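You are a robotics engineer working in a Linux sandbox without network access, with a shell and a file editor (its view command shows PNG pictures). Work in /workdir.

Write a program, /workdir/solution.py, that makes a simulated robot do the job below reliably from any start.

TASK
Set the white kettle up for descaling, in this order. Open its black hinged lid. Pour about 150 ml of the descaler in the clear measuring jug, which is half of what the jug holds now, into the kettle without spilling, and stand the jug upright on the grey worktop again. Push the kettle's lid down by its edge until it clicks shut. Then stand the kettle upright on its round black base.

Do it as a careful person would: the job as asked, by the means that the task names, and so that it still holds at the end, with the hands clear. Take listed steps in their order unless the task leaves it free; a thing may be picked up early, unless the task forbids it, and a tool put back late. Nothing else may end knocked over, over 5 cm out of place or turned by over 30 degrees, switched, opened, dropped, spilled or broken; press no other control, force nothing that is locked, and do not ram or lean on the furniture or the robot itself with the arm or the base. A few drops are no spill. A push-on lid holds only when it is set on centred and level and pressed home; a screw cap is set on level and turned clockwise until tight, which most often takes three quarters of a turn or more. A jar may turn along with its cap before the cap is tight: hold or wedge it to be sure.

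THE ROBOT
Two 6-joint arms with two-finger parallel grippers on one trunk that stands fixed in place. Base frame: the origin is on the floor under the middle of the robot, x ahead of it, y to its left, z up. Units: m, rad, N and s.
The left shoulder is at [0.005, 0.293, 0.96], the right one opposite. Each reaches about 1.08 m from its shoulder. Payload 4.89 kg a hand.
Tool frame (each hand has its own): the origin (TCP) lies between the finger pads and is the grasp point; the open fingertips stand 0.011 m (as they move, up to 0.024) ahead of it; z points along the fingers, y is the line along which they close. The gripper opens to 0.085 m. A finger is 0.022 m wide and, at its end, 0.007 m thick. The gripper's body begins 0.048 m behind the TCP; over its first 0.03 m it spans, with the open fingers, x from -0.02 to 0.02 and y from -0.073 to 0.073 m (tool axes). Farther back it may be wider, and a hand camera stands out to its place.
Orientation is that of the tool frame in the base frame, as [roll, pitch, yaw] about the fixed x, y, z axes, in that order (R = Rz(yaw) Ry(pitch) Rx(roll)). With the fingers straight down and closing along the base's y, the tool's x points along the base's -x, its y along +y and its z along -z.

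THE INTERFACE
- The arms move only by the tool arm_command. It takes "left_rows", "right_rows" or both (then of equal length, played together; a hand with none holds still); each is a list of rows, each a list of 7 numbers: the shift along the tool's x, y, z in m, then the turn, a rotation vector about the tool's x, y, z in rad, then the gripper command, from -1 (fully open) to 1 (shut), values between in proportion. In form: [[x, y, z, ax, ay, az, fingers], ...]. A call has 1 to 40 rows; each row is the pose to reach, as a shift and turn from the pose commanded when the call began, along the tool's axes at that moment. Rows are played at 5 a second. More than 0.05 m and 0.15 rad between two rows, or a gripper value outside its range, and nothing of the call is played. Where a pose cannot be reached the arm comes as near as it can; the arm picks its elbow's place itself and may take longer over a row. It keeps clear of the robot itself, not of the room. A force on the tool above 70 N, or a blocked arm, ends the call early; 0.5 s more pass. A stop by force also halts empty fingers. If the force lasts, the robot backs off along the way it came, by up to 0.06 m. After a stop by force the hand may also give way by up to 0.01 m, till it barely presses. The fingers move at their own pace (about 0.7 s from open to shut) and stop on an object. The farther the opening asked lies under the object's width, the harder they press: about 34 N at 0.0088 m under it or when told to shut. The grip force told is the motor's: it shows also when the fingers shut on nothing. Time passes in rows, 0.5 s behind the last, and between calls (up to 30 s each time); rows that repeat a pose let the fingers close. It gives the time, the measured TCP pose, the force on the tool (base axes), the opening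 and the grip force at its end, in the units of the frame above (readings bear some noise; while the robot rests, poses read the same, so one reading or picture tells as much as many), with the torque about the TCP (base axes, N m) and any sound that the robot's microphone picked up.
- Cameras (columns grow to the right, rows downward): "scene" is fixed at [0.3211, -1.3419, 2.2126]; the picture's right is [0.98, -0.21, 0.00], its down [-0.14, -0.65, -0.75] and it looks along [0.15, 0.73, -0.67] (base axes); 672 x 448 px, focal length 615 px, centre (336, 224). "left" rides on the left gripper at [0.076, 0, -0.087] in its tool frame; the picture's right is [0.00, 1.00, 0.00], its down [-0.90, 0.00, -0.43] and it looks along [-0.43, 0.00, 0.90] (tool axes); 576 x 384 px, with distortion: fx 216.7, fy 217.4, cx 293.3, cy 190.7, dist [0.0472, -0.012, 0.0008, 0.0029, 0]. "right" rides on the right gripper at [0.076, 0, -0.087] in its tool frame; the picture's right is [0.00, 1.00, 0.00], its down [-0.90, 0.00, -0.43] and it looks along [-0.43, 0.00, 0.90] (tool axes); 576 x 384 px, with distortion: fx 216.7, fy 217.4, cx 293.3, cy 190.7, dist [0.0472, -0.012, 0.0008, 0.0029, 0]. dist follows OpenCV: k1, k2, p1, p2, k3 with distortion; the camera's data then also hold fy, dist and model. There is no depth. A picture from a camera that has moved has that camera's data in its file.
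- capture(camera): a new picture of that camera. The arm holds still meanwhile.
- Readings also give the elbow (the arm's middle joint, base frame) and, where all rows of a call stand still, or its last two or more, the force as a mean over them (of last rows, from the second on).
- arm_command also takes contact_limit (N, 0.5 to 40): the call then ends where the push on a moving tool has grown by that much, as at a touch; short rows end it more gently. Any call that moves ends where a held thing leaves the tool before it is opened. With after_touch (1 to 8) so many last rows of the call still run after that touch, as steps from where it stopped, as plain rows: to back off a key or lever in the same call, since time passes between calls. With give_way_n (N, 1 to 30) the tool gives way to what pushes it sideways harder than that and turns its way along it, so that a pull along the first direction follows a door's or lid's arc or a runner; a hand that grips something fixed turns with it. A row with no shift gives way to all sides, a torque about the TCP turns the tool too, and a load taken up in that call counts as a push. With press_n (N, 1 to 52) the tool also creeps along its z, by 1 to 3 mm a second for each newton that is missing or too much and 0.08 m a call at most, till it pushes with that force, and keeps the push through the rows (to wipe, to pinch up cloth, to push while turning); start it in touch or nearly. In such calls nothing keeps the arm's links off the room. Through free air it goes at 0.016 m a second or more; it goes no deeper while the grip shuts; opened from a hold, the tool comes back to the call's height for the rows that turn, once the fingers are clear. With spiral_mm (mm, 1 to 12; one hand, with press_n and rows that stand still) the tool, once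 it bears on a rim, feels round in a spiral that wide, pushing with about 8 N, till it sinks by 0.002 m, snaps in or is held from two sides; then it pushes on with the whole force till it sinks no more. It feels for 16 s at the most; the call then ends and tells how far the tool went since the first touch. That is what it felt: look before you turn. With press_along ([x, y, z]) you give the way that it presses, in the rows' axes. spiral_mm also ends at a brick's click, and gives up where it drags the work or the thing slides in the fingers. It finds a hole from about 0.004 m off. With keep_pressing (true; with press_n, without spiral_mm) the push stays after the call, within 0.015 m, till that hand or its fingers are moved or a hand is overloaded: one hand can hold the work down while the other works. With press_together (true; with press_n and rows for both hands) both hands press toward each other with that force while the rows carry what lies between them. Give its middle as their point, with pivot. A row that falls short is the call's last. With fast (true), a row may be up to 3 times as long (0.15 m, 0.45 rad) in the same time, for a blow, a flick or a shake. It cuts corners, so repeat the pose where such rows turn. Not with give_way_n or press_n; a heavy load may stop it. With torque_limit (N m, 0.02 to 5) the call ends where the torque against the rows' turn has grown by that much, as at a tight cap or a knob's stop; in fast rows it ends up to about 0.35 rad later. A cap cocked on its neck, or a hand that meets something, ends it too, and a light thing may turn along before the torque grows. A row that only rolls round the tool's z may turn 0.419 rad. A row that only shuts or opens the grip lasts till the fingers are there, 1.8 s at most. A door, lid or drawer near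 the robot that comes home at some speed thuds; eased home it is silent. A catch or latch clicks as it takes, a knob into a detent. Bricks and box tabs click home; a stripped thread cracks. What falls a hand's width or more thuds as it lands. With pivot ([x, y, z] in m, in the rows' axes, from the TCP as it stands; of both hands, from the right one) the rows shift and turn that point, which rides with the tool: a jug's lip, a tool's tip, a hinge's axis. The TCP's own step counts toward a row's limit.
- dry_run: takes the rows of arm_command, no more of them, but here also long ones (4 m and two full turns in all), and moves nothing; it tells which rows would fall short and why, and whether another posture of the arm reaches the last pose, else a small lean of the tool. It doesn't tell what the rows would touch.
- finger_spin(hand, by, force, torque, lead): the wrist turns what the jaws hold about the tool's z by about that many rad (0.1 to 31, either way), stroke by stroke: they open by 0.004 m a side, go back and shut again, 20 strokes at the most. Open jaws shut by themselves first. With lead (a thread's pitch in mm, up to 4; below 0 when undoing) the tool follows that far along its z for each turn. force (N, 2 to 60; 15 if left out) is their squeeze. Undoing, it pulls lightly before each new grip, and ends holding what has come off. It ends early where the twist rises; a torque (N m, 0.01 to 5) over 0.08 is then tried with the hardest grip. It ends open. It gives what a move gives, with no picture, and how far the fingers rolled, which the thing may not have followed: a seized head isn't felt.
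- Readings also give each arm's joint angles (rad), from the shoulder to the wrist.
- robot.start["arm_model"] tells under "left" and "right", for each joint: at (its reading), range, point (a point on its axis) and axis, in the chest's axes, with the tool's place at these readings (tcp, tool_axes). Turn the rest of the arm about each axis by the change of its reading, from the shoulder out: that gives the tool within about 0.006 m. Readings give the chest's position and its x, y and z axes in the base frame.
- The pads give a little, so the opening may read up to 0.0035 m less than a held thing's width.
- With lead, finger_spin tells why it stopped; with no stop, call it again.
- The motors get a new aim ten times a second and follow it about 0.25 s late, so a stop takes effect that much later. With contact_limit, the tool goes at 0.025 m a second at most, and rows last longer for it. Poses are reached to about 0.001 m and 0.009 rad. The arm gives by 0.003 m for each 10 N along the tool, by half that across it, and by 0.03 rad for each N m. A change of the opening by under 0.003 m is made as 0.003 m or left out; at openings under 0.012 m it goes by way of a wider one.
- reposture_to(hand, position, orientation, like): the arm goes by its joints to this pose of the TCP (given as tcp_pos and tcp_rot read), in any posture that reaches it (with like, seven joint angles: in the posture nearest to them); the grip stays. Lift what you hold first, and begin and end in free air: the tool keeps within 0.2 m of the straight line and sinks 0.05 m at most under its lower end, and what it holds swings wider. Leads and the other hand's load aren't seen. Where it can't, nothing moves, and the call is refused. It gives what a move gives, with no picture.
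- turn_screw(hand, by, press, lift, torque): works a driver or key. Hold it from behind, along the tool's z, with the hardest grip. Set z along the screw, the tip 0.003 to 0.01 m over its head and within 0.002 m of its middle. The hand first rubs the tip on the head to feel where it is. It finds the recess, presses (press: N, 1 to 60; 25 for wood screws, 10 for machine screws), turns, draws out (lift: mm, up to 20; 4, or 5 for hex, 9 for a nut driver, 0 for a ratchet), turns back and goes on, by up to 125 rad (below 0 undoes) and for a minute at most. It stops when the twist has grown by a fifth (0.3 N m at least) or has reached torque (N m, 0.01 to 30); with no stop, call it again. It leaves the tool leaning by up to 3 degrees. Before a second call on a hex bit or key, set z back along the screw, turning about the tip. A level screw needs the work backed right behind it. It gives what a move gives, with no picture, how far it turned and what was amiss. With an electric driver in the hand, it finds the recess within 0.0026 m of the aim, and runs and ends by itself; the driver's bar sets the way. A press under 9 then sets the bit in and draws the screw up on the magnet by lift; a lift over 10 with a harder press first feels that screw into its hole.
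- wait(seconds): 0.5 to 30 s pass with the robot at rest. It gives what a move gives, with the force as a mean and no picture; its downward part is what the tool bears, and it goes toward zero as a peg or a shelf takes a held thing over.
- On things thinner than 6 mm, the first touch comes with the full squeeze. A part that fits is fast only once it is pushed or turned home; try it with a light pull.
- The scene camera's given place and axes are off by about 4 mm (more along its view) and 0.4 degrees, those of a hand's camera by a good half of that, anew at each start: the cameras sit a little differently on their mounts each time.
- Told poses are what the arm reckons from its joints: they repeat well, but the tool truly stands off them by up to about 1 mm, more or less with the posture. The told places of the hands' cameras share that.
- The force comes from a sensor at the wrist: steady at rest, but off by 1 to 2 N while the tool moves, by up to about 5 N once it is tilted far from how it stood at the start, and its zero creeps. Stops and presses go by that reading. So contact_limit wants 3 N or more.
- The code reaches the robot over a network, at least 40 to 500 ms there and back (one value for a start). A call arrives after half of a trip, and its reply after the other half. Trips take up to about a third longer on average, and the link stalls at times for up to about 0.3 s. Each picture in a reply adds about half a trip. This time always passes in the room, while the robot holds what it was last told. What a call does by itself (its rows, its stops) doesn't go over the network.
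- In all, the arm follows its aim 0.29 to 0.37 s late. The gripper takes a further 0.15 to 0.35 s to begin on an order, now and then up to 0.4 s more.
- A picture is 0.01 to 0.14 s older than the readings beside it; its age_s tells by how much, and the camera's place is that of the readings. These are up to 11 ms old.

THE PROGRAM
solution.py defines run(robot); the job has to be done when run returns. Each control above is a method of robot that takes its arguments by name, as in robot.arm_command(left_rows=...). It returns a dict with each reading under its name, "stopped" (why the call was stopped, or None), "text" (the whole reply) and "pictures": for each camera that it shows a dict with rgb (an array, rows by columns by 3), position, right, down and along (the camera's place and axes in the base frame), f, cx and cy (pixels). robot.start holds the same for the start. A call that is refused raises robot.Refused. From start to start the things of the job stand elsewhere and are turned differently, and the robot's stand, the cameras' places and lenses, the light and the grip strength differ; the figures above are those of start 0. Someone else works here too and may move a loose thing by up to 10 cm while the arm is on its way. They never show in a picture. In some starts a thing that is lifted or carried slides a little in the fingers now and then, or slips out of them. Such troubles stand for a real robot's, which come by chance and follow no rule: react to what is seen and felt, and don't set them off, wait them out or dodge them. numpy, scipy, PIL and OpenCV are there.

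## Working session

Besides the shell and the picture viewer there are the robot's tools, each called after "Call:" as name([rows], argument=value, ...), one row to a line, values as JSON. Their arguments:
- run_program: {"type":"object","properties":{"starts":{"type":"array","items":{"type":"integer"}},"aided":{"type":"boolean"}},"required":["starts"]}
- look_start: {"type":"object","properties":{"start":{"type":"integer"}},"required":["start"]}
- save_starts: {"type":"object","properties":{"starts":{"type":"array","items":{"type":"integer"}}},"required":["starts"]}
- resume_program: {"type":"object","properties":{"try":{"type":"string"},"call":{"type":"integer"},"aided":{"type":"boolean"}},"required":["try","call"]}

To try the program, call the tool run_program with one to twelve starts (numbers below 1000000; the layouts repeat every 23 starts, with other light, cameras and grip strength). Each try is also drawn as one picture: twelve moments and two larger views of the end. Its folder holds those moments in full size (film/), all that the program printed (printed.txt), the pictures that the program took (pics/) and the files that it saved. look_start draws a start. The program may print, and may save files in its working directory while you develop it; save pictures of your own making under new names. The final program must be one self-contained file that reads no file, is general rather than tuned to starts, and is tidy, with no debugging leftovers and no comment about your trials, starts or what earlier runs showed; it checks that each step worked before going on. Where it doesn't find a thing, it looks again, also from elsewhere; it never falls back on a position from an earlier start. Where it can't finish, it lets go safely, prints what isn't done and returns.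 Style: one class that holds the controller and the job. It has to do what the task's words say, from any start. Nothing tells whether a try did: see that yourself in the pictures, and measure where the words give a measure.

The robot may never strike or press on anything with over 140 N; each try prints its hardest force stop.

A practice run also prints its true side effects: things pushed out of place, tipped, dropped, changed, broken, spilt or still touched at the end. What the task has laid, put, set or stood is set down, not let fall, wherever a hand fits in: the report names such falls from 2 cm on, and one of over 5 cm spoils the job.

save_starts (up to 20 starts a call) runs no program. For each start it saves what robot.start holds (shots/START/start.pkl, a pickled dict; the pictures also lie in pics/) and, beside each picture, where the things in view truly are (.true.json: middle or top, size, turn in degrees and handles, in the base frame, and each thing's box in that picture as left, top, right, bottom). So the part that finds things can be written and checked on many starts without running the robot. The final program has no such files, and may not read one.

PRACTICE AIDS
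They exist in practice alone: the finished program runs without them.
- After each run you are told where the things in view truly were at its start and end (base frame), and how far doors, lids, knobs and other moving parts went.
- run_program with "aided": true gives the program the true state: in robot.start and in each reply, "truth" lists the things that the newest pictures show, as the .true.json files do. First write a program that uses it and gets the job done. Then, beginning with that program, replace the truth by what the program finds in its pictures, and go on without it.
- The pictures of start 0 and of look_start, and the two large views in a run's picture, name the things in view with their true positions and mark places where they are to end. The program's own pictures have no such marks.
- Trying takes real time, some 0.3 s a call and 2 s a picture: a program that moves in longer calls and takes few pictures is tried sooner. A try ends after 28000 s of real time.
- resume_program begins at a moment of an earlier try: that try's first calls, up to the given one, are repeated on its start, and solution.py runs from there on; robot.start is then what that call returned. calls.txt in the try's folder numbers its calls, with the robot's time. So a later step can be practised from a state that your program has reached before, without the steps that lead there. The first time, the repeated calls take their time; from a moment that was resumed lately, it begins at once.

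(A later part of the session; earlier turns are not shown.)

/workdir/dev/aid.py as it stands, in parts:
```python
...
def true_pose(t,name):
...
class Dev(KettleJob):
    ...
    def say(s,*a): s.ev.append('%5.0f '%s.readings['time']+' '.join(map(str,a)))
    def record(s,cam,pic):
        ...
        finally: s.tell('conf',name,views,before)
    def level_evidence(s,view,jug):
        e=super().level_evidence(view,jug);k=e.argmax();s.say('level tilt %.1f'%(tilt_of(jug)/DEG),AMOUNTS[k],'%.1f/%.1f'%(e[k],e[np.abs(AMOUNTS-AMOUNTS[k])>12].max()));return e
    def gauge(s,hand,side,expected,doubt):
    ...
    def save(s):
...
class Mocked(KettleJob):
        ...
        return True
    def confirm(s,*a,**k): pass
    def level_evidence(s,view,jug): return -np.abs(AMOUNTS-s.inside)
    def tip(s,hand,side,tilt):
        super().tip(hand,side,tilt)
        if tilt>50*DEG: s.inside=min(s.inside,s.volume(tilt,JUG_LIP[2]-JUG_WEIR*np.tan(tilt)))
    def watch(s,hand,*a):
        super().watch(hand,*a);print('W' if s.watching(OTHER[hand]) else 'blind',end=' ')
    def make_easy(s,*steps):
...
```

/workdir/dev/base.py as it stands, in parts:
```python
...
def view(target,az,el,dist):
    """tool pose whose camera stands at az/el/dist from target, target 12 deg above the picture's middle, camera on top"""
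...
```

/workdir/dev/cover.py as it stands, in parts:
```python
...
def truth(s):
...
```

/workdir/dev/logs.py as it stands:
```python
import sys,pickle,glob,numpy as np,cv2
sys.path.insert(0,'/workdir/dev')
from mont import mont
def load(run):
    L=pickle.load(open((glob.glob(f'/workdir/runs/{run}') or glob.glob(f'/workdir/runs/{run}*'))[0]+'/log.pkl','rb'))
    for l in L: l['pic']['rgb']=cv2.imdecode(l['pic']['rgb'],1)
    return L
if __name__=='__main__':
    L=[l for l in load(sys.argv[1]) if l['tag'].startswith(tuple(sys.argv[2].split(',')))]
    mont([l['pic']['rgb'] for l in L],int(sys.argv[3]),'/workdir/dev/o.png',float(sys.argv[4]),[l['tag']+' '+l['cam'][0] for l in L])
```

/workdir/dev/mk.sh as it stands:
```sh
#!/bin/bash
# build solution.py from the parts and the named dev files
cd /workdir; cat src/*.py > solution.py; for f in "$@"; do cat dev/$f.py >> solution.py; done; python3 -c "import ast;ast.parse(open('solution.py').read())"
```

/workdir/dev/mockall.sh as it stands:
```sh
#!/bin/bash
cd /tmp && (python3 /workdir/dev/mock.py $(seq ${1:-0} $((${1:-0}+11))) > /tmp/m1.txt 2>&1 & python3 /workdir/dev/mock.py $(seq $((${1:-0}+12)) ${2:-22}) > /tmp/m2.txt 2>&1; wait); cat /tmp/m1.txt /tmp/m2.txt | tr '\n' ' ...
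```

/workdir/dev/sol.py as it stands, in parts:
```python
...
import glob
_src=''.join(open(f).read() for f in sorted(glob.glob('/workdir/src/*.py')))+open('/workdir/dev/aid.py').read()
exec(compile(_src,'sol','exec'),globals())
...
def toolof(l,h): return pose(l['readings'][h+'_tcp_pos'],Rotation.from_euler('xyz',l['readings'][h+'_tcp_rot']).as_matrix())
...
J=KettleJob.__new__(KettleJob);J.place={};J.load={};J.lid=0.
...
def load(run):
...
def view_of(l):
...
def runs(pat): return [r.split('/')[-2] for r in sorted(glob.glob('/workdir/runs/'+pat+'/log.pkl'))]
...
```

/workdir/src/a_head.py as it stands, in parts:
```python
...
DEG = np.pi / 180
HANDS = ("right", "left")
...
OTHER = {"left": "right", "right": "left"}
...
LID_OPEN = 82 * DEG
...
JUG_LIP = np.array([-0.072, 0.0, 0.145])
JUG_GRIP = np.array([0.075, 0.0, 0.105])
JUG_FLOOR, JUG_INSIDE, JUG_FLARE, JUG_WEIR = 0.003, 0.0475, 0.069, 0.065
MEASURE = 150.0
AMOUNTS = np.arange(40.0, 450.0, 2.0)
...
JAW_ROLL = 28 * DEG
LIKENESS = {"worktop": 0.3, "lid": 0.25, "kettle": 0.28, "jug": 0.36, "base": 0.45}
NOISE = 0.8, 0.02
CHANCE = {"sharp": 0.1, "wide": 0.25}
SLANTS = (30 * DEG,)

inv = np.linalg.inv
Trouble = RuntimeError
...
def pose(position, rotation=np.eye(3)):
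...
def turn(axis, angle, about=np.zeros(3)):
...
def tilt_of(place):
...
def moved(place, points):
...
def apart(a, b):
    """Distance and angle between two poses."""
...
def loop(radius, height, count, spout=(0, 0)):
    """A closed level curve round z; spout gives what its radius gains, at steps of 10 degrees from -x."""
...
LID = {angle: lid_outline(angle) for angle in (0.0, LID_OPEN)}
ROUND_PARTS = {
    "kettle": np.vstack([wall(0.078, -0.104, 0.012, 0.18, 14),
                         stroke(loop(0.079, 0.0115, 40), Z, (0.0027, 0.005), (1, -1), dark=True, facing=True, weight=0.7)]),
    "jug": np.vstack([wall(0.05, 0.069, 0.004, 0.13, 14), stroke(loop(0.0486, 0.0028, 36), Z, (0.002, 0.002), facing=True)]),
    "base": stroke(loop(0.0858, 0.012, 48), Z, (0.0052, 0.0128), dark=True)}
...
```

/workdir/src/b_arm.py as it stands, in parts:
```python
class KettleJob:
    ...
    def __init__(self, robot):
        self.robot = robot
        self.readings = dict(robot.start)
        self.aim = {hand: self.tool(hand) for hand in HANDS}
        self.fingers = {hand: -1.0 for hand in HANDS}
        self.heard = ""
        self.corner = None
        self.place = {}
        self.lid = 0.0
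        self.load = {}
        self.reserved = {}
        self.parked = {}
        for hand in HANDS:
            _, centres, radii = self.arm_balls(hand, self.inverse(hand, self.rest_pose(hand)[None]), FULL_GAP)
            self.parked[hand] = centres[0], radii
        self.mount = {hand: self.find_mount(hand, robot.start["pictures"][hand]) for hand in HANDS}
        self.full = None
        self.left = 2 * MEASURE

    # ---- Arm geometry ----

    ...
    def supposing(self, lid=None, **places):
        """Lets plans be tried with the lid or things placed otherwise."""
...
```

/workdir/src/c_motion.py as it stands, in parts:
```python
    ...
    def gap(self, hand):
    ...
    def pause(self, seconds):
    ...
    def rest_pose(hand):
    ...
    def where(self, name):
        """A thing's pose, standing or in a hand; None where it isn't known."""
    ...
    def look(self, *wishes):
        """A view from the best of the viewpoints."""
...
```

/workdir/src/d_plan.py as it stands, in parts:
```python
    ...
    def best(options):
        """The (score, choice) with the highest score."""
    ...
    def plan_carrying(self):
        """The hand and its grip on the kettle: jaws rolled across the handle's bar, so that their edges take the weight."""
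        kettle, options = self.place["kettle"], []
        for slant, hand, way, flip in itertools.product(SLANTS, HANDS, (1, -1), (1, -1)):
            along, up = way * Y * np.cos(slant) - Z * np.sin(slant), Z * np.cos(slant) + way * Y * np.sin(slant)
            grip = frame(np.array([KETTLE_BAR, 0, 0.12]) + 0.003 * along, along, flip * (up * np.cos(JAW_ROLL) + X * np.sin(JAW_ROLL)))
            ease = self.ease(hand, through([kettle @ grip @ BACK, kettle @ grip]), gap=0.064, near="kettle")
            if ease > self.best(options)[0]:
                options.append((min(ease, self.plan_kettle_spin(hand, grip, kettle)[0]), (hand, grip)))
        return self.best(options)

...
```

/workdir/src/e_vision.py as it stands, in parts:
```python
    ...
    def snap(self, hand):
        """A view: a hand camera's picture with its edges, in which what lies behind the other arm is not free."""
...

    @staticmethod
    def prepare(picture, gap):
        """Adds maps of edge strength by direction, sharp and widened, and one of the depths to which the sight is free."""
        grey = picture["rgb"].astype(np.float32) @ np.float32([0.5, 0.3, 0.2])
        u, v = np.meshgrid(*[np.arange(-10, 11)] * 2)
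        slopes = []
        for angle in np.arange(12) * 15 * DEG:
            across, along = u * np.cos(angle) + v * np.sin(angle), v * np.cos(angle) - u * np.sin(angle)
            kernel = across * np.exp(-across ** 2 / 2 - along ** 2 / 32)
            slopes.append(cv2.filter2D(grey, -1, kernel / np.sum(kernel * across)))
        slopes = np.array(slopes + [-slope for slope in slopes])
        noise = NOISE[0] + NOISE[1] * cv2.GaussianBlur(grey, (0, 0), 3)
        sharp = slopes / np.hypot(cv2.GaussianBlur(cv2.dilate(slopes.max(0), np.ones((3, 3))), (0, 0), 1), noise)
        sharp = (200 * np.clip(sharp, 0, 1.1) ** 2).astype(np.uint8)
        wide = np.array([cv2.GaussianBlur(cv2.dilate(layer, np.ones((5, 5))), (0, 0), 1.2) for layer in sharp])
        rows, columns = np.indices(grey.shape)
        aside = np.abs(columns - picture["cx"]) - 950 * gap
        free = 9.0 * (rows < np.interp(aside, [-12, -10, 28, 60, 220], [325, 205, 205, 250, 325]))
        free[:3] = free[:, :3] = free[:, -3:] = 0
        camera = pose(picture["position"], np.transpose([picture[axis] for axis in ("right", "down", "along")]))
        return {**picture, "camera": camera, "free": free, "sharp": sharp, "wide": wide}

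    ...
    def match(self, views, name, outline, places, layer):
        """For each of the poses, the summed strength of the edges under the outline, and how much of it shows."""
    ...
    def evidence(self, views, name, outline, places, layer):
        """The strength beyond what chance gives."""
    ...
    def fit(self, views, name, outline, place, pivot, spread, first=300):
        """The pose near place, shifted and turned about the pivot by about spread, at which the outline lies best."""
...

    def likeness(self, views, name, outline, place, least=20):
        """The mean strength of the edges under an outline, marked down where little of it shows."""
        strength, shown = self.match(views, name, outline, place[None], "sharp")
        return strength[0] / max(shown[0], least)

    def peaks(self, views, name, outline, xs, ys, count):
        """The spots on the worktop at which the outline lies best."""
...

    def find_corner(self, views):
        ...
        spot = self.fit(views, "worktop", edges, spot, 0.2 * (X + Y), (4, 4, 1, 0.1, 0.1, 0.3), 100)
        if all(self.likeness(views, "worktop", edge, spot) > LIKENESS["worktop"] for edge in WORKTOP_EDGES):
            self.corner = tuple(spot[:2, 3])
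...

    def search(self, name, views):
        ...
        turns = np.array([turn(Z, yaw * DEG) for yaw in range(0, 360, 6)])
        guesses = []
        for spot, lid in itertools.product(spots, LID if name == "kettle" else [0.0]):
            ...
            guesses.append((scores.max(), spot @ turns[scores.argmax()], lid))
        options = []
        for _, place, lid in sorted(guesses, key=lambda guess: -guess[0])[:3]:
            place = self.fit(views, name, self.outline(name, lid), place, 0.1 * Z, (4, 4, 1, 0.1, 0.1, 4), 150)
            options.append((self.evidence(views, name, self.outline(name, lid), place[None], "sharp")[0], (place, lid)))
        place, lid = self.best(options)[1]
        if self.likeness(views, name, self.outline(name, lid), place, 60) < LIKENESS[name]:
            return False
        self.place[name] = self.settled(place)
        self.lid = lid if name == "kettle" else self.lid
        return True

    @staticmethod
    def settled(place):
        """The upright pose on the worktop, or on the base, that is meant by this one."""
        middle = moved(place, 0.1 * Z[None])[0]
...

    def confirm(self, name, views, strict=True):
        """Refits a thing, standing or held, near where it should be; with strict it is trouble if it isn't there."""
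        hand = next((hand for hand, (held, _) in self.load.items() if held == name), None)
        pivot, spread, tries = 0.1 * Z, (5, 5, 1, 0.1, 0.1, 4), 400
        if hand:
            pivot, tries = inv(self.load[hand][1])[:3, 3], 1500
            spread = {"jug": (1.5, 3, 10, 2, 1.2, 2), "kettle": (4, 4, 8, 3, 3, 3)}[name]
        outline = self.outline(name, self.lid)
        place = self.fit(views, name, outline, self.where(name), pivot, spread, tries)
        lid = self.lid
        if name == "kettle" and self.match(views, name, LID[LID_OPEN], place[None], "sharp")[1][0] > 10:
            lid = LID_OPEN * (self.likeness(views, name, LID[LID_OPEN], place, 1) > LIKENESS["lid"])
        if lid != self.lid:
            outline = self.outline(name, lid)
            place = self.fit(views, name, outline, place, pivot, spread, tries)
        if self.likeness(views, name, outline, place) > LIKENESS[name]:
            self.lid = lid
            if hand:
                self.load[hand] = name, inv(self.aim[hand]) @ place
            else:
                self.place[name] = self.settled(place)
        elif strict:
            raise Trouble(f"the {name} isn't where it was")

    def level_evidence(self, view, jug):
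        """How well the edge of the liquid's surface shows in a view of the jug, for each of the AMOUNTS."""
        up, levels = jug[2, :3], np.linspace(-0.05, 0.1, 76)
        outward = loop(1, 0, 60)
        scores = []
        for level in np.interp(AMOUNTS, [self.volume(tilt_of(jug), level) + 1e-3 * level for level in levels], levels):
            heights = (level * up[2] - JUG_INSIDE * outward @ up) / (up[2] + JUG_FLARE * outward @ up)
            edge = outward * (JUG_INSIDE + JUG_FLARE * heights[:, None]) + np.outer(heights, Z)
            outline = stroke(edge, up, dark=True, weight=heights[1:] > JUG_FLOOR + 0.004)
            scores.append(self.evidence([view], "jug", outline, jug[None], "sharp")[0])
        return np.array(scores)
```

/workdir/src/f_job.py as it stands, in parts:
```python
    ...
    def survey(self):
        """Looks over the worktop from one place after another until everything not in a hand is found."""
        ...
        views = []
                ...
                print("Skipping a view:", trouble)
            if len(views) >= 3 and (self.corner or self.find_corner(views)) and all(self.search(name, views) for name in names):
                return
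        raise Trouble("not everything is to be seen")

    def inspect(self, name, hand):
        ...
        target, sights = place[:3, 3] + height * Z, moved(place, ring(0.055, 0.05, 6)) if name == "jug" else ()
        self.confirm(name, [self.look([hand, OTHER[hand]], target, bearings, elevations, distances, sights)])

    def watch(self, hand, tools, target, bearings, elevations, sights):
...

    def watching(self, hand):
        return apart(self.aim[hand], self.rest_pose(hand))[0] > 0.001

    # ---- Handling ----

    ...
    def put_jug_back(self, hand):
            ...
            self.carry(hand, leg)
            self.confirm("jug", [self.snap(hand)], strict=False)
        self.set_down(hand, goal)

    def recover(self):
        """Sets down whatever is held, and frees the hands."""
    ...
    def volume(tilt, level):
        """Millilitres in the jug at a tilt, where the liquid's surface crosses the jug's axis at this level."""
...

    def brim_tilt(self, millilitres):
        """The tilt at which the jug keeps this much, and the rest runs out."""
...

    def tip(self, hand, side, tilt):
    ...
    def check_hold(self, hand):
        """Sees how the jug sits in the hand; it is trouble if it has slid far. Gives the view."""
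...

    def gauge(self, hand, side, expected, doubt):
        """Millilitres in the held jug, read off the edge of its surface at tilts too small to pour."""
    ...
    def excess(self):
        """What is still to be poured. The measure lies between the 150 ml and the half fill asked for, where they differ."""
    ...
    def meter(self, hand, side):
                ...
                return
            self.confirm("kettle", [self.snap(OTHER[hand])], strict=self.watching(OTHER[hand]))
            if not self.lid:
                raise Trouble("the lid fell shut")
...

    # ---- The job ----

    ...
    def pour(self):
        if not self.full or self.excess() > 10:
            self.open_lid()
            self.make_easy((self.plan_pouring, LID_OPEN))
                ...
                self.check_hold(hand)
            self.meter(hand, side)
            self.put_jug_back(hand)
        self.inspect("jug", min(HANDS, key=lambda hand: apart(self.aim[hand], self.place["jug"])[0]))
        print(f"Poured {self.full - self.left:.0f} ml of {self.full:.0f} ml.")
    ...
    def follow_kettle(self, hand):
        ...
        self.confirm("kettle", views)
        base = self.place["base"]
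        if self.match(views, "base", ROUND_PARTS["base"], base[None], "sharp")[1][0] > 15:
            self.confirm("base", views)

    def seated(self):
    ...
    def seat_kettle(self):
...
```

```bash
cd /workdir && python3 - <<'E'
p='src/a_head.py';s=open(p).read()
s=s.replace('0.003, 0.0475, 0.069, 0.065','0.004, 0.0475, 0.069, 0.065')
a=s.index('LIKENESS =');b=s.index('inv = np')
s=s[:a]+'''KETTLE_SLANT = 30 * DEG

FOUND = {"worktop": 0.3, "kettle": 0.28, "jug": 0.36, "base": 0.48}
STILL_THERE = {"kettle": 0.14, "jug": 0.24, "base": 0.16}
CHANCE = {"sharp": 0.1, "wide": 0.25}

'''+s[b:]
open(p,'w').write(s)
p='src/d_plan.py';s=open(p).read()
s=s.replace('''        for slant, hand, way, flip in itertools.product(SLANTS, HANDS, (1, -1), (1, -1)):
            along, up = way * Y * np.cos(slant) - Z * np.sin(slant), Z * np.cos(slant) + way * Y * np.sin(slant)
''','''        for hand, way, flip in itertools.product(HANDS, (1, -1), (1, -1)):
            _, along, up = way * turn(X, -way * KETTLE_SLANT)[:3, :3].T * [[1], [1], [way]]
''').replace('''            _, along, up = way * turn(X, -way * KETTLE_SLANT)[:3, :3].T * [[1], [1], [way]]
''','''            along, up = moved(turn(X, -way * KETTLE_SLANT), np.array([way * Y, Z]))
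''')
open(p,'w').write(s)
p='src/e_vision.py';s=open(p).read()
a=s.index('    @staticmethod\n    def prepare');b=s.index('        wide = np.array')
s=s[:a]+'''    @staticmethod
    def edges(image, noise):
        """Maps of edge strength (up to about 200) for 24 directions, measured against the noise and the strongest edge nearby."""
        u, v = np.meshgrid(*[np.arange(-10, 11)] * 2)
        slopes = []
        for angle in np.arange(12) * 15 * DEG:
            across, along = u * np.cos(angle) + v * np.sin(angle), v * np.cos(angle) - u * np.sin(angle)
            kernel = across * np.exp(-across ** 2 / 2 - along ** 2 / 32)
            slopes.append(cv2.filter2D(image, -1, kernel / np.sum(kernel * across)))
        slopes = np.array(slopes + [-slope for slope in slopes])
        shares = slopes / np.hypot(cv2.GaussianBlur(cv2.dilate(slopes.max(0), np.ones((3, 3))), (0, 0), 1), noise)
        return (200 * np.clip(shares, 0, 1.1) ** 2).astype(np.uint8)

    def prepare(self, picture, gap):
        """Adds the picture's edges, sharp and widened, and a map of the depths to which the sight is free."""
        grey = picture["rgb"].astype(np.float32) @ np.float32([0.5, 0.3, 0.2])
        sharp = self.edges(grey, 0.8 + 0.02 * cv2.GaussianBlur(grey, (0, 0), 3))
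'''+s[b:]
a=s.index('    def likeness');b=s.index('    def peaks')
s=s[:a]+'''    def likeness(self, views, name, outline, place):
        """The mean strength of the edges under an outline, and how much of it shows."""
        strength, shown = self.match(views, name, outline, place[None], "sharp")
        return strength[0] / max(shown[0], 1), shown[0]

'''+s[b:]
s=s.replace('self.likeness(views, "worktop", edge, spot) > LIKENESS["worktop"]','self.evidence(views, "worktop", edge, spot[None], "sharp")[0] > 6')
s=s.replace('self.evidence(views, "worktop", edge, spot[None], "sharp")[0] > 6','self.found(views, "worktop", edge, spot, 20)')
s=s.replace('''    def peaks''','''    def found(self, views, name, outline, place, least):
        likeness, shown = self.likeness(views, name, outline, place)
        return likeness * min(shown / least, 1) > FOUND[name]

    def peaks''')
a=s.index('        guesses = []');b=s.index('    @staticmethod\n    def settled')
s=s[:a]+'''        options = []
        for lid in LID if name == "kettle" else [self.lid]:
            with self.supposing(lid=lid):
                outline, guesses = self.outline(name), np.array(spots)[:, None] @ turns
                scores = np.array([self.evidence(views, name, outline, guess, "wide") for guess in guesses])
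                for k in np.argsort(-scores.max(1))[:3]:
                    place = self.fit(views, name, outline, guesses[k, scores[k].argmax()], 0.1 * Z, STANDING_SPREAD, 150)
                    if self.found(views, name, outline, place, 60):
                        options.append((self.evidence(views, name, outline, place[None], "sharp")[0], place))
        if options:
            self.place[name] = self.settled(self.best(options)[1])
        return bool(options)

'''+s[b:]
a=s.index('    def confirm');b=s.index('    def level_evidence')
s=s[:a]+'''    def confirm(self, name, views, strict=True):
        """Refits a thing, standing or held, near where it should be; with strict it is trouble if it isn't there."""
        hand = next((hand for hand, (held, _) in self.load.items() if held == name), None)
        pivot, spread, tries = (inv(self.load[hand][1])[:3, 3], HELD_SPREAD[name], 1500) if hand else (0.1 * Z, STANDING_SPREAD, 400)
        outline, place = self.outline(name), self.where(name)
        for _ in range(3):
            before, place = place, self.fit(views, name, outline, place, pivot, spread, tries)
            if not hand or apart(before, place)[1] < 3 * DEG:
                break
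        likeness, shown = self.likeness(views, name, outline, place)
        if likeness < STILL_THERE[name] + 1 / np.sqrt(max(shown, 1)):
            if strict:
                raise Trouble(f"the {name} isn't where it was")
        elif hand:
            self.load[hand] = name, inv(self.aim[hand]) @ place
        else:
            self.place[name] = self.settled(place)

    def check_lid(self, views):
        """Sees whether the lid stands open; in doubt it is as it was."""
        with self.supposing(lid=LID_OPEN):
            likeness, shown = self.likeness(views, "kettle", LID[LID_OPEN], self.where("kettle"))
        if shown > 18:
            self.lid = LID_OPEN * (likeness > (0.17 if self.lid else 0.26))

'''+s[b:]
s=s.replace('''        outward = loop(1, 0, 60)
''','''        outward = loop(1, 0, 60)
        red, green, _ = cv2.split(np.log(view["rgb"].astype(np.float32) + 15))
        views = [view, {**view, "sharp": self.edges(cv2.GaussianBlur(100 * (red - green), (0, 0), 0.8), 0.5)}]
''').replace('self.evidence([view], "jug", outline, jug[None], "sharp")','self.evidence(views, "jug", outline, jug[None], "sharp")')
s=s.replace('''"""How well the edge of the liquid's surface shows in a view of the jug, for each of the AMOUNTS."""''','''"""How well the edge of the liquid's darker, greener surface shows in a view of the jug, for each of the AMOUNTS."""''')
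open(p,'w').write(s)
p='src/a_head.py';s=open(p).read()
s=s.replace('CHANCE = {"sharp": 0.1, "wide": 0.25}\n','CHANCE = {"sharp": 0.1, "wide": 0.25}\nSTANDING_SPREAD = 5, 5, 1, 0.1, 0.1, 4\nHELD_SPREAD = {"jug": (1.5, 3, 10, 2, 1.2, 2), "kettle": (4, 4, 8, 3, 6, 4)}\n')
open(p,'w').write(s)
E
python3 - <<'E'
import sys;sys.path.insert(0,'/workdir/dev')
from sol import *
for way in(1,-1):
    s=30*DEG;print(way*Y*np.cos(s)-Z*np.sin(s),Z*np.cos(s)+way*Y*np.sin(s),moved(turn(X,-way*s),np.array([way*Y,Z])).ravel())
for x in(0.061,0.063,0.065,0.067):print(x,[round(J.volume(t*DEG,0.145-x*np.tan(t*DEG))) for t in(64.6,66.4,67.7,68.4,69.6)],'measured 196 169 150 138 123')
E
cat > /tmp/t6.py <<'E'
import sys;sys.path.insert(0,'/workdir/dev')
from sol import *
for r in runs('018_*')+runs('020_*'):
    L=load(r);out=[]
    for i,l in enumerate(L[:-1]):
        h=next((h for h,(n,_) in l['load'].items() if n=='kettle'),None)
        if not h or l['cam']==h: continue
        m=L[i+1] if L[i+1]['cam']==h else L[i-1] if L[i-1]['cam']==h else None
        if m is None: continue
        V=[view_of(l),view_of(m)];J.place={};J.load=dict(l['load']);J.aim={h:toolof(l,h)};J.lid=LID_OPEN*(l['truth']['kettle lid']['now']>40);N=J.where('kettle');T=true_pose(l['truth'],'kettle')
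        J.confirm('kettle',V,False);F=J.where('kettle');q,sh=J.likeness(V,'kettle',J.outline('kettle'),F)
        out.append('%d:%.0f°>%.0fmm %.1f° q%.2f/%.0f'%(i,apart(N,T)[1]/DEG,apart(F,T)[0]*1000,apart(F,T)[1]/DEG,q,sh))
    print(r,' | '.join(out))
E
python3 /tmp/t6.py
```

```text
[ 0.     0.866 -0.5  ] [0.    0.5   0.866] [ 0.     0.866 -0.5    0.     0.5    0.866]
[-0.    -0.866 -0.5  ] [ 0.    -0.5    0.866] [ 0.    -0.866 -0.5    0.    -0.5    0.866]
0.061 [244, 210, 187, 175, 155] measured 196 169 150 138 123
0.063 [223, 190, 167, 156, 136] measured 196 169 150 138 123
0.065 [203, 171, 149, 138, 119] measured 196 169 150 138 123
0.067 [184, 153, 132, 121, 103] measured 196 169 150 138 123
018_start0 21:4°>2mm 0.8° q0.40/42 | 23:2°>6mm 3.6° q0.42/136
018_start1 19:2°>2mm 1.6° q0.51/138 | 21:2°>1mm 0.6° q0.40/138
018_start2 23:6°>8mm 3.3° q0.36/40 | 25:3°>3mm 1.0° q0.42/138 | 27:1°>7mm 1.2° q0.41/139
018_start3 19:2°>3mm 1.2° q0.42/44 | 21:1°>2mm 1.1° q0.41/145
018_start6 47:5°>5mm 3.3° q0.46/109 | 49:2°>3mm 0.3° q0.47/133
018_start9 19:5°>6mm 2.4° q0.39/145 | 21:3°>3mm 1.5° q0.43/168
020_start1 31:3°>3mm 1.7° q0.52/107 | 33:4°>3mm 1.9° q0.48/155 | 35:1°>1mm 1.2° q0.43/149
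020_start2 41:4°>6mm 3.2° q0.44/115 | 43:9°>4mm 1.1° q0.38/173 | 45:2°>3mm 1.3° q0.42/229
020_start5 31:6°>1mm 0.8° q0.40/143 | 33:6°>1mm 0.7° q0.43/138 | 35:2°>1mm 0.3° q0.42/146 | 41:5°>2mm 0.5° q0.42/131 | 43:2°>2mm 0.7° q0.38/141 | 45:1°>2mm 0.7° q0.41/148 | 51:7°>2mm 1.1° q0.40/127 | 53:9°>2mm 2.4° q0.38/128 | 55:5°>2mm 0.7° q0.44/144 | 61:5°>6mm 2.6° q0.38/119 | 63:1°>1mm 0.8° q0.40/152 | 65:3°>14mm 5.8° q0.40/159 | 67:6°>2mm 0.6° q0.43/154
```

```bash
cd /workdir && python3 - <<'E'
p='src/e_vision.py';s=open(p).read()
a=s.index('    def confirm');b=s.index('    def check_lid')
s=s[:a]+'''    def refit(self, name, views):
        """Looks for a thing, standing or held, near where it should be, and tells whether it is there."""
        hand = next((hand for hand, (held, _) in self.load.items() if held == name), None)
        pivot, spread = (inv(self.load[hand][1])[:3, 3], HELD_SPREAD[name]) if hand else (0.1 * Z, STANDING_SPREAD)
        outline, places = self.outline(name), [self.where(name)]
        for scale, tries in [(0.3, 100), (1, 1200), (1, 300)] if hand else [(0.4, 100), (1, 400)]:
            places.append(self.fit(views, name, outline, places[-1], pivot, scale * np.array(spread), tries))
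        place = places[self.evidence(views, name, outline, np.array(places), "sharp").argmax()]
        likeness, shown = self.likeness(views, name, outline, place)
        if likeness < STILL_THERE[name] + 1 / np.sqrt(max(shown, 1)):
            return False
        if hand:
            self.load[hand] = name, inv(self.aim[hand]) @ place
        else:
            self.place[name] = self.settled(place)
        return True

    def confirm(self, name, views, least=0):
        """It is trouble if a thing isn't where it should be, unless less than least of its outline would show there."""
        if self.likeness(views, name, self.outline(name), self.where(name))[1] >= least and not self.refit(name, views):
            if name not in [held for held, _ in self.load.values()]:
                self.search(name, views)
            raise Trouble(f"the {name} isn't where it was")

'''+s[b:]
open(p,'w').write(s)

p='src/f_job.py';s=open(p).read()
s=s.replace('''all(self.search(name, views) for name in names):
                return
''','''all(self.search(name, views) for name in names):
                return self.check_lid(views)
''')
s=s.replace('''        self.confirm(name, [self.look([hand, OTHER[hand]], target, bearings, elevations, distances, sights)])
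''','''        views = [self.look([hand, OTHER[hand]], target, bearings, elevations, distances, sights)]
        self.confirm(name, views)
        if name == "kettle":
            self.check_lid(views)
''')
a=s.index('    def watching');b=s.index('    # ---- Handling')
s=s[:a]+s[b:]
s=s.replace('self.confirm("jug", [self.snap(hand)], strict=False)','self.refit("jug", [self.snap(hand)])')
a=s.index('    def brim_tilt');b=s.index('    def tip')
s=s[:a]+'''    def kept(self, tilt):
        """Millilitres that the jug keeps at a tilt, while the rest runs out."""
        return self.volume(tilt, JUG_LIP[2] - JUG_WEIR * np.tan(tilt))

'''+s[b:]
a=s.index('    def gauge');b=s.index('    # ---- The job')
s=s[:a]+'''    def check_kettle(self, hand):
        """Sees with the free hand that the kettle still stands where it did, with its lid open."""
        views = [self.snap(OTHER[hand])]
        self.confirm("kettle", views, 18)
        self.check_lid(views)
        if not self.lid:
            raise Trouble("the lid fell shut")

    def gauge(self, hand, side, expected, doubt):
        """Millilitres in the held jug, read off the edge of its surface at tilts too small to pour."""
        scores = -((AMOUNTS - expected) / doubt) ** 2
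        for count, tilt in enumerate((44, 41, 38, 35), 1):
            self.tip(hand, side, tilt * DEG)
            self.pause(0.5)
            scores += self.level_evidence(self.check_hold(hand), self.where("jug"))
            amount = AMOUNTS[scores.argmax()]
            if count > 1 and scores.max() > scores[np.abs(AMOUNTS - amount) > 16].max() + 6:
                break
        return amount

    def meter(self, hand, side):
        """Pours a little less than the measure, reads what is left, and tops up.

        The measure lies between the 150 ml and the half fill asked for, where they differ.
        """
        self.left = self.gauge(hand, side, self.left, 120)
        self.full = self.full or self.left
        goal, error, tilts = self.full - np.sqrt(MEASURE * self.full / 2), 0.0, np.linspace(76, 30, 47) * DEG
        for spare in (10, 0, 0, 0):
            if self.left < goal + 9:
                return
            self.check_kettle(hand)
            tilt = np.interp(goal + spare - error, [self.kept(tilt) for tilt in tilts], tilts)
            for seconds in 2, 4:
                self.tip(hand, side, tilt)
                self.pause(seconds)
                self.check_hold(hand)
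            expected = self.kept(tilt_of(self.where("jug")))
            self.left = self.gauge(hand, side, min(expected + error, self.left), 30)
            error = self.left - expected if error else 0.7 * (self.left - expected)
        if self.left > goal + 15:
            raise Trouble("too little runs out of the jug")

'''+s[b:]
s=s.replace("        if not self.full or self.excess() > 10:\n","        if not self.poured:\n")
s=s.replace('''                self.confirm("kettle", [self.snap(OTHER[hand])], strict=self.watching(OTHER[hand]))
''','''                self.check_kettle(hand)
''').replace('''            self.meter(hand, side)
''','''            self.meter(hand, side)
            self.poured = True
''')
s=s.replace('''        base = self.place["base"]
        if self.match(views, "base", ROUND_PARTS["base"], base[None], "sharp")[1][0] > 15:
            self.confirm("base", views)
''','''        self.confirm("base", views, 18)
''')
open(p,'w').write(s)
p='src/b_arm.py';s=open(p).read()
s=s.replace("        self.left = 2 * MEASURE\n","        self.left = 2 * MEASURE\n        self.poured = False\n")
open(p,'w').write(s)

p='dev/aid.py';s=open(p).read()
a=s.index('    def likeness');b=s.index('    def level_evidence')
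s=s[:a]+'''    def likeness(s,views,name,outline,place):
        r=super().likeness(views,name,outline,place);s.last=place,*r;return r
    def tell(s,what,name,views,before):
        F,q,sh=s.last;f=lambda D:'[%d %d %d|%.1f %.1f %.1f]'%(*np.round(D[:3,3]*1000),*Rotation.from_matrix(D[:3,:3]).as_rotvec()/DEG)
        held=[h for h in s.load if s.load[h][0]==name];out=[what,s.tag[:-5],views[-1]['n'],name+'*'*len(held),'q%.2f/%.0f'%(q,sh)]
        if before is not None: out+=['mv',f(inv(before)@F)]
        with contextlib.suppress(KeyError): out+=['err',f(inv(true_pose(s.truth,name))@F)]
        s.say(*out,*['gap%.1f/%.0f'%(s.gap(h)*1000,s.readings[h+'_gripper_force']) for h in held])
    def search(s,name,views):
        ok=super().search(name,views)
        if ok: s.likeness(views,name,s.outline(name),s.place[name])
        s.tell('search' if ok else 'MISS',name,views,None);return ok
    def refit(s,name,views):
        before=s.where(name);ok=super().refit(name,views);s.tell('fit' if ok else 'NOFIT',name,views,before);return ok
    def check_lid(s,views):
        super().check_lid(views);s.say('lid %d q%.2f/%.0f'%(s.lid>0,*s.last[1:]),s.truth.get('kettle lid',{}).get('now',''))
'''+s[b:]
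s=s.replace("    def confirm(s,*a,**k): pass\n","    def confirm(s,*a,**k): pass\n    def refit(s,*a): return True\n    def check_lid(s,*a): pass\n")
s=s.replace("print('W' if s.watching(OTHER[hand]) else 'blind',end=' ')","print('W' if apart(s.aim[OTHER[hand]],s.rest_pose(OTHER[hand]))[0]>0.001 else 'blind',end=' ')")
s=s.replace(">12].max()",">16].max()")
s=s.replace("    def level_evidence(s,view,jug):\n        e=","    def recover(s):\n        s.say('RECOVER');super().recover()\n    def level_evidence(s,view,jug):\n        e=")
open(p,'w').write(s)
E
sed -i 's/J.confirm(.kettle.,V,False)/J.refit("kettle",V)/' /tmp/t6.py; python3 /tmp/t6.py; dev/mk.sh aid && dev/mockall.sh | cut -c1-70 | paste - - 
```

```text
018_start0 21:4°>4mm 1.6° q0.42/40 | 23:2°>6mm 3.6° q0.42/135
018_start1 19:2°>2mm 1.7° q0.50/138 | 21:2°>2mm 0.8° q0.40/138
018_start2 23:6°>24mm 8.0° q0.38/38 | 25:3°>3mm 1.2° q0.42/138 | 27:1°>9mm 1.7° q0.42/140
018_start3 19:2°>3mm 1.2° q0.42/44 | 21:1°>2mm 1.1° q0.41/145
018_start6 47:5°>5mm 3.3° q0.46/109 | 49:2°>3mm 0.3° q0.47/133
018_start9 19:5°>6mm 2.5° q0.39/145 | 21:3°>3mm 1.6° q0.43/168
020_start1 31:3°>3mm 1.8° q0.52/107 | 33:4°>3mm 1.9° q0.49/154 | 35:1°>1mm 1.2° q0.43/149
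020_start2 41:4°>6mm 3.1° q0.44/115 | 43:9°>4mm 1.4° q0.38/173 | 45:2°>3mm 1.3° q0.42/229
020_start5 31:6°>2mm 0.9° q0.40/145 | 33:6°>1mm 0.6° q0.43/138 | 35:2°>1mm 0.3° q0.42/147 | 41:5°>2mm 0.5° q0.42/131 | 43:2°>1mm 0.7° q0.38/141 | 45:1°>2mm 0.7° q0.41/148 | 51:7°>2mm 1.7° q0.39/126 | 53:9°>5mm 4.5° q0.37/135 | 55:5°>2mm 0.7° q0.44/144 | 61:5°>6mm 3.2° q0.37/120 | 63:1°>2mm 0.9° q0.40/152 | 65:3°>14mm 5.8° q0.40/159 | 67:6°>2mm 0.7° q0.43/154
0: slide4 W P W Done.   sim 199 calls 84 cpu 3.6 	1: W P W Done.   sim 191 calls 75 cpu 3.2 
2: slide4 W P W Done.   sim 211 calls 83 cpu 3.4 	3: slide4 W P W Done.   sim 213 calls 82 cpu 3.7 
4: slide4 W P W Done.   sim 199 calls 84 cpu 4.3 	5: W P W Done.   sim 191 calls 75 cpu 3.9 
6: slide4 W P W Done.   sim 207 calls 82 cpu 3.2 	7: slide4 W P W Done.   sim 215 calls 84 cpu 11.7 
8: W P W Done.   sim 185 calls 75 cpu 3.6 	9: W P W Done.   sim 192 calls 76 cpu 3.0 
10: slide4 W P W Done.   sim 214 calls 85 cpu 3.4 	11: slide4 W P W Done.   sim 207 calls 84 cpu 3.3 
12: slide4 W P W Done.   sim 229 calls 86 cpu 4.5 	13: slide4 W P W Done.   sim 213 calls 84 cpu 3.9 
14: W P W Done.   sim 196 calls 76 cpu 3.0 	15: slide4 W P W Done.   sim 195 calls 82 cpu 3.7 
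16: slide4 W P W Done.   sim 225 calls 84 cpu 3.2 	17: W P W Done.   sim 201 calls 74 cpu 2.9 
18: slide4 W P W Done.   sim 201 calls 82 cpu 3.0 	19: W P W Done.   sim 189 calls 75 cpu 3.7 
20: W P W Done.   sim 196 calls 74 cpu 3.2 	21: W P W Done.   sim 175 calls 74 cpu 2.8 
22: slide4 W P W Done.   sim 218 calls 84 cpu 11.6 	
```

```bash
cd /workdir && tail -22 runs/020_start5/events.txt | cut -c1-170; grep -n "48[0-9]\.\|49[0-9]\." runs/020_start5/calls.txt | cut -c1-200 | head
```

```text
 344 search survey/look/snap [47, 48, 49] base q0.75 sh128 err [-1 0 1][-0. -0. -60.6]
 344 search survey/look/snap [47, 48, 49] jug q0.48 sh295 err [0 -1 2][0. -0. 0.9]
 353 conf take/reach_for/snap [50] kettle q0.41 sh104 lid0/0.08 moved [0 0 0][-0. 0.1 0.7] err [-1 0 0][-0. 0.1 0.8]
 370 conf seat_kettle/follow_kettle/snap [51, 52] kettle* q0.38 sh140 lid0/0.09 moved [-6 -4 9][-2. 2.9 -1.1] err [0 -1 5][0.8 -1.5 -0.4] gap36.0/33
 370 conf seat_kettle/follow_kettle/snap [51, 52] base q0.68 sh44 moved [-1 2 1][-0. -0. 0.2] err [0 2 1][-0. -0. -60.3]
 374 conf seat_kettle/follow_kettle/snap [53, 54] kettle* q0.43 sh131 lid0/-1.00 moved [-2 -11 -4][-1.6 2.2 5.9] err [3 4 1][1.6 -1.5 -0.9] gap34.7/36
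 374 conf seat_kettle/follow_kettle/snap [53, 54] base q0.64 sh44 moved [0 0 2][-0. -0. 0.] err [0 2 2][-0. -0. -60.3]
 385 conf seat_kettle/follow_kettle/snap [55, 56] kettle* q0.40 sh165 lid0/0.05 moved [-4 -1 -3][-0.8 1.7 0.8] err [2 4 1][-0.4 -0.9 -2.5] gap33.9/31
 385 conf seat_kettle/follow_kettle/snap [55, 56] base q0.38 sh35 moved [1 -1 0][-0. -0. -1.2] err [-1 0 0][-0. -0. -61.5]
 428 search survey/look/snap [57, 58, 59] kettle q0.49 sh281 lid0/-1.00 err [0 0 4][0. -0. -0.9]
 428 search survey/look/snap [57, 58, 59] base q0.74 sh128 err [-1 -1 1][-0. -0. 61.8]
 428 search survey/look/snap [57, 58, 59] jug q0.47 sh295 err [0 0 2][0. -0. 0.7]
 438 conf take/reach_for/snap [60] kettle q0.45 sh100 lid0/0.03 moved [1 3 0][-0.1 -0.1 -0.5] err [1 3 0][-0.1 -0.1 -1.4]
 455 conf seat_kettle/follow_kettle/snap [61, 62] kettle* q0.40 sh119 lid0/-1.00 moved [-9 -4 10][-0.7 5. 1.6] err [-6 1 2][1. 1.7 0.9] gap37.1/37
 455 conf seat_kettle/follow_kettle/snap [61, 62] base q0.69 sh44 moved [2 0 1][-0. 0. -2.5] err [0 2 1][-0. 0. 59.3]
 460 conf seat_kettle/follow_kettle/snap [63, 64] kettle* q0.39 sh162 lid0/0.08 moved [4 -5 -4][-2.2 -1.2 -1.1] err [0 -1 1][-0.9 -0. -1. ] gap37.1/37
 460 conf seat_kettle/follow_kettle/snap [63, 64] base q0.63 sh44 moved [0 0 1][-0. 0. 1.6] err [-1 2 1][-0. 0. 60.9]
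 470 conf seat_kettle/follow_kettle/snap [65, 66] kettle* q0.40 sh175 lid0/0.02 moved [2 -15 -5][0.1 -0.6 7.4] err [1 -10 1][-0.1 -0.5 4.6] gap37.1/38
 470 conf seat_kettle/follow_kettle/snap [65, 66] base q0.45 sh33 moved [0 0 0][0. 0. 1.3] err [-1 1 0][0. 0. 62.2]
 472 conf seat_kettle/follow_kettle/snap [67, 68] kettle* q0.40 sh170 lid0/0.05 moved [-3 11 -1][-1.8 2.2 -5.8] err [-2 0 2][-0.6 0.7 -0.9] gap36.0/32
 472 conf seat_kettle/follow_kettle/snap [67, 68] base q0.43 sh37 moved [0 0 0][-0. -0. -3.1] err [0 1 0][0. -0. 59.1]
 506 conf take/reach_for/snap [69] jug q0.57 sh76 moved [1 0 -1][-0. -0.1 -0.2] err [1 -1 -1][-0. -0.1 0.5]
195:195 483.6 s arm_command
196:196 485.0 s arm_command
197:197 487.7 s arm_command
198:198 489.1 s arm_command
199:199 490.2 s arm_command
200:200 491.6 s arm_command
201:201 495.4 s arm_command
202:202 498.7 s arm_command
```

View /workdir/runs/020_start5/film.png

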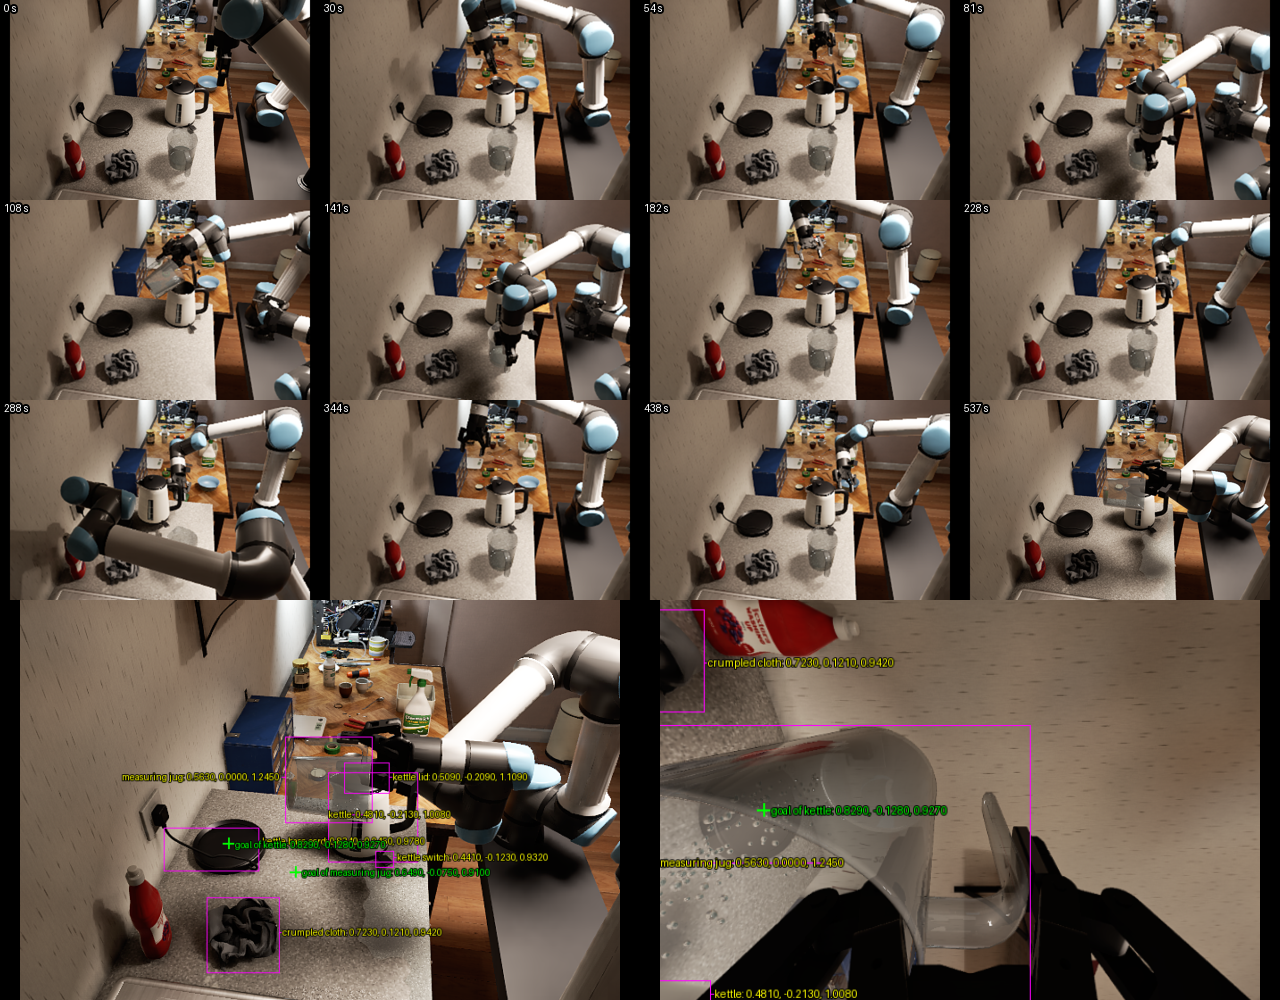

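```bash
cd /workdir && cat > dev/x2.py <<'E'
class X2(Dev):
    force_seat=False;off=np.zeros(3)
    def seated(s):
        if s.force_seat: s.force_seat=False;return False
        return True
    def set_down(s,hand,place):
        T=true_pose(s.truth,'kettle');B=true_pose(s.truth,'base');e=T[:3,3]-s.where('kettle')[:3,3]
        s.pre='est err %s tilt %.1f'%(np.round(e*1000).astype(int),tilt_of(T)/DEG)
        super().set_down(hand,pose(s.off-e*[1,1,0]+(B[:3,3]-s.place['base'][:3,3])*[1,1,0])@place)
def run(robot):
    s=X2(robot)
    for c,p in robot.start['pictures'].items(): s.tag='start';s.record(c,p)
    try:
        s.survey()
        for off in[(0,0),(7,0),(0,-7),(-12,0),(0,12),(12,-12)]:
            s.off=np.r_[off,0]/1000;s.force_seat=True
            try: s.seat_kettle()
            except Trouble as t: print('trouble',t);s.recover();s.survey();continue
            T=true_pose(s.truth,'kettle');B=true_pose(s.truth,'base')
            print(off,s.pre,'-> true',np.round((T[:3,3]-B[:3,3])*1000,1),'tilt',s.truth['kettle']['tilt'],'%.1f'%(tilt_of(T)/DEG),'seen',np.round((s.place['kettle']-s.place['base'])[:3,3]*1000,1))
    finally: s.save()
E
dev/mk.sh aid x2; python3 dev/show.py 020_start5 3,5,31,35 '' 2 1.5
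```

```text
(no output)
```

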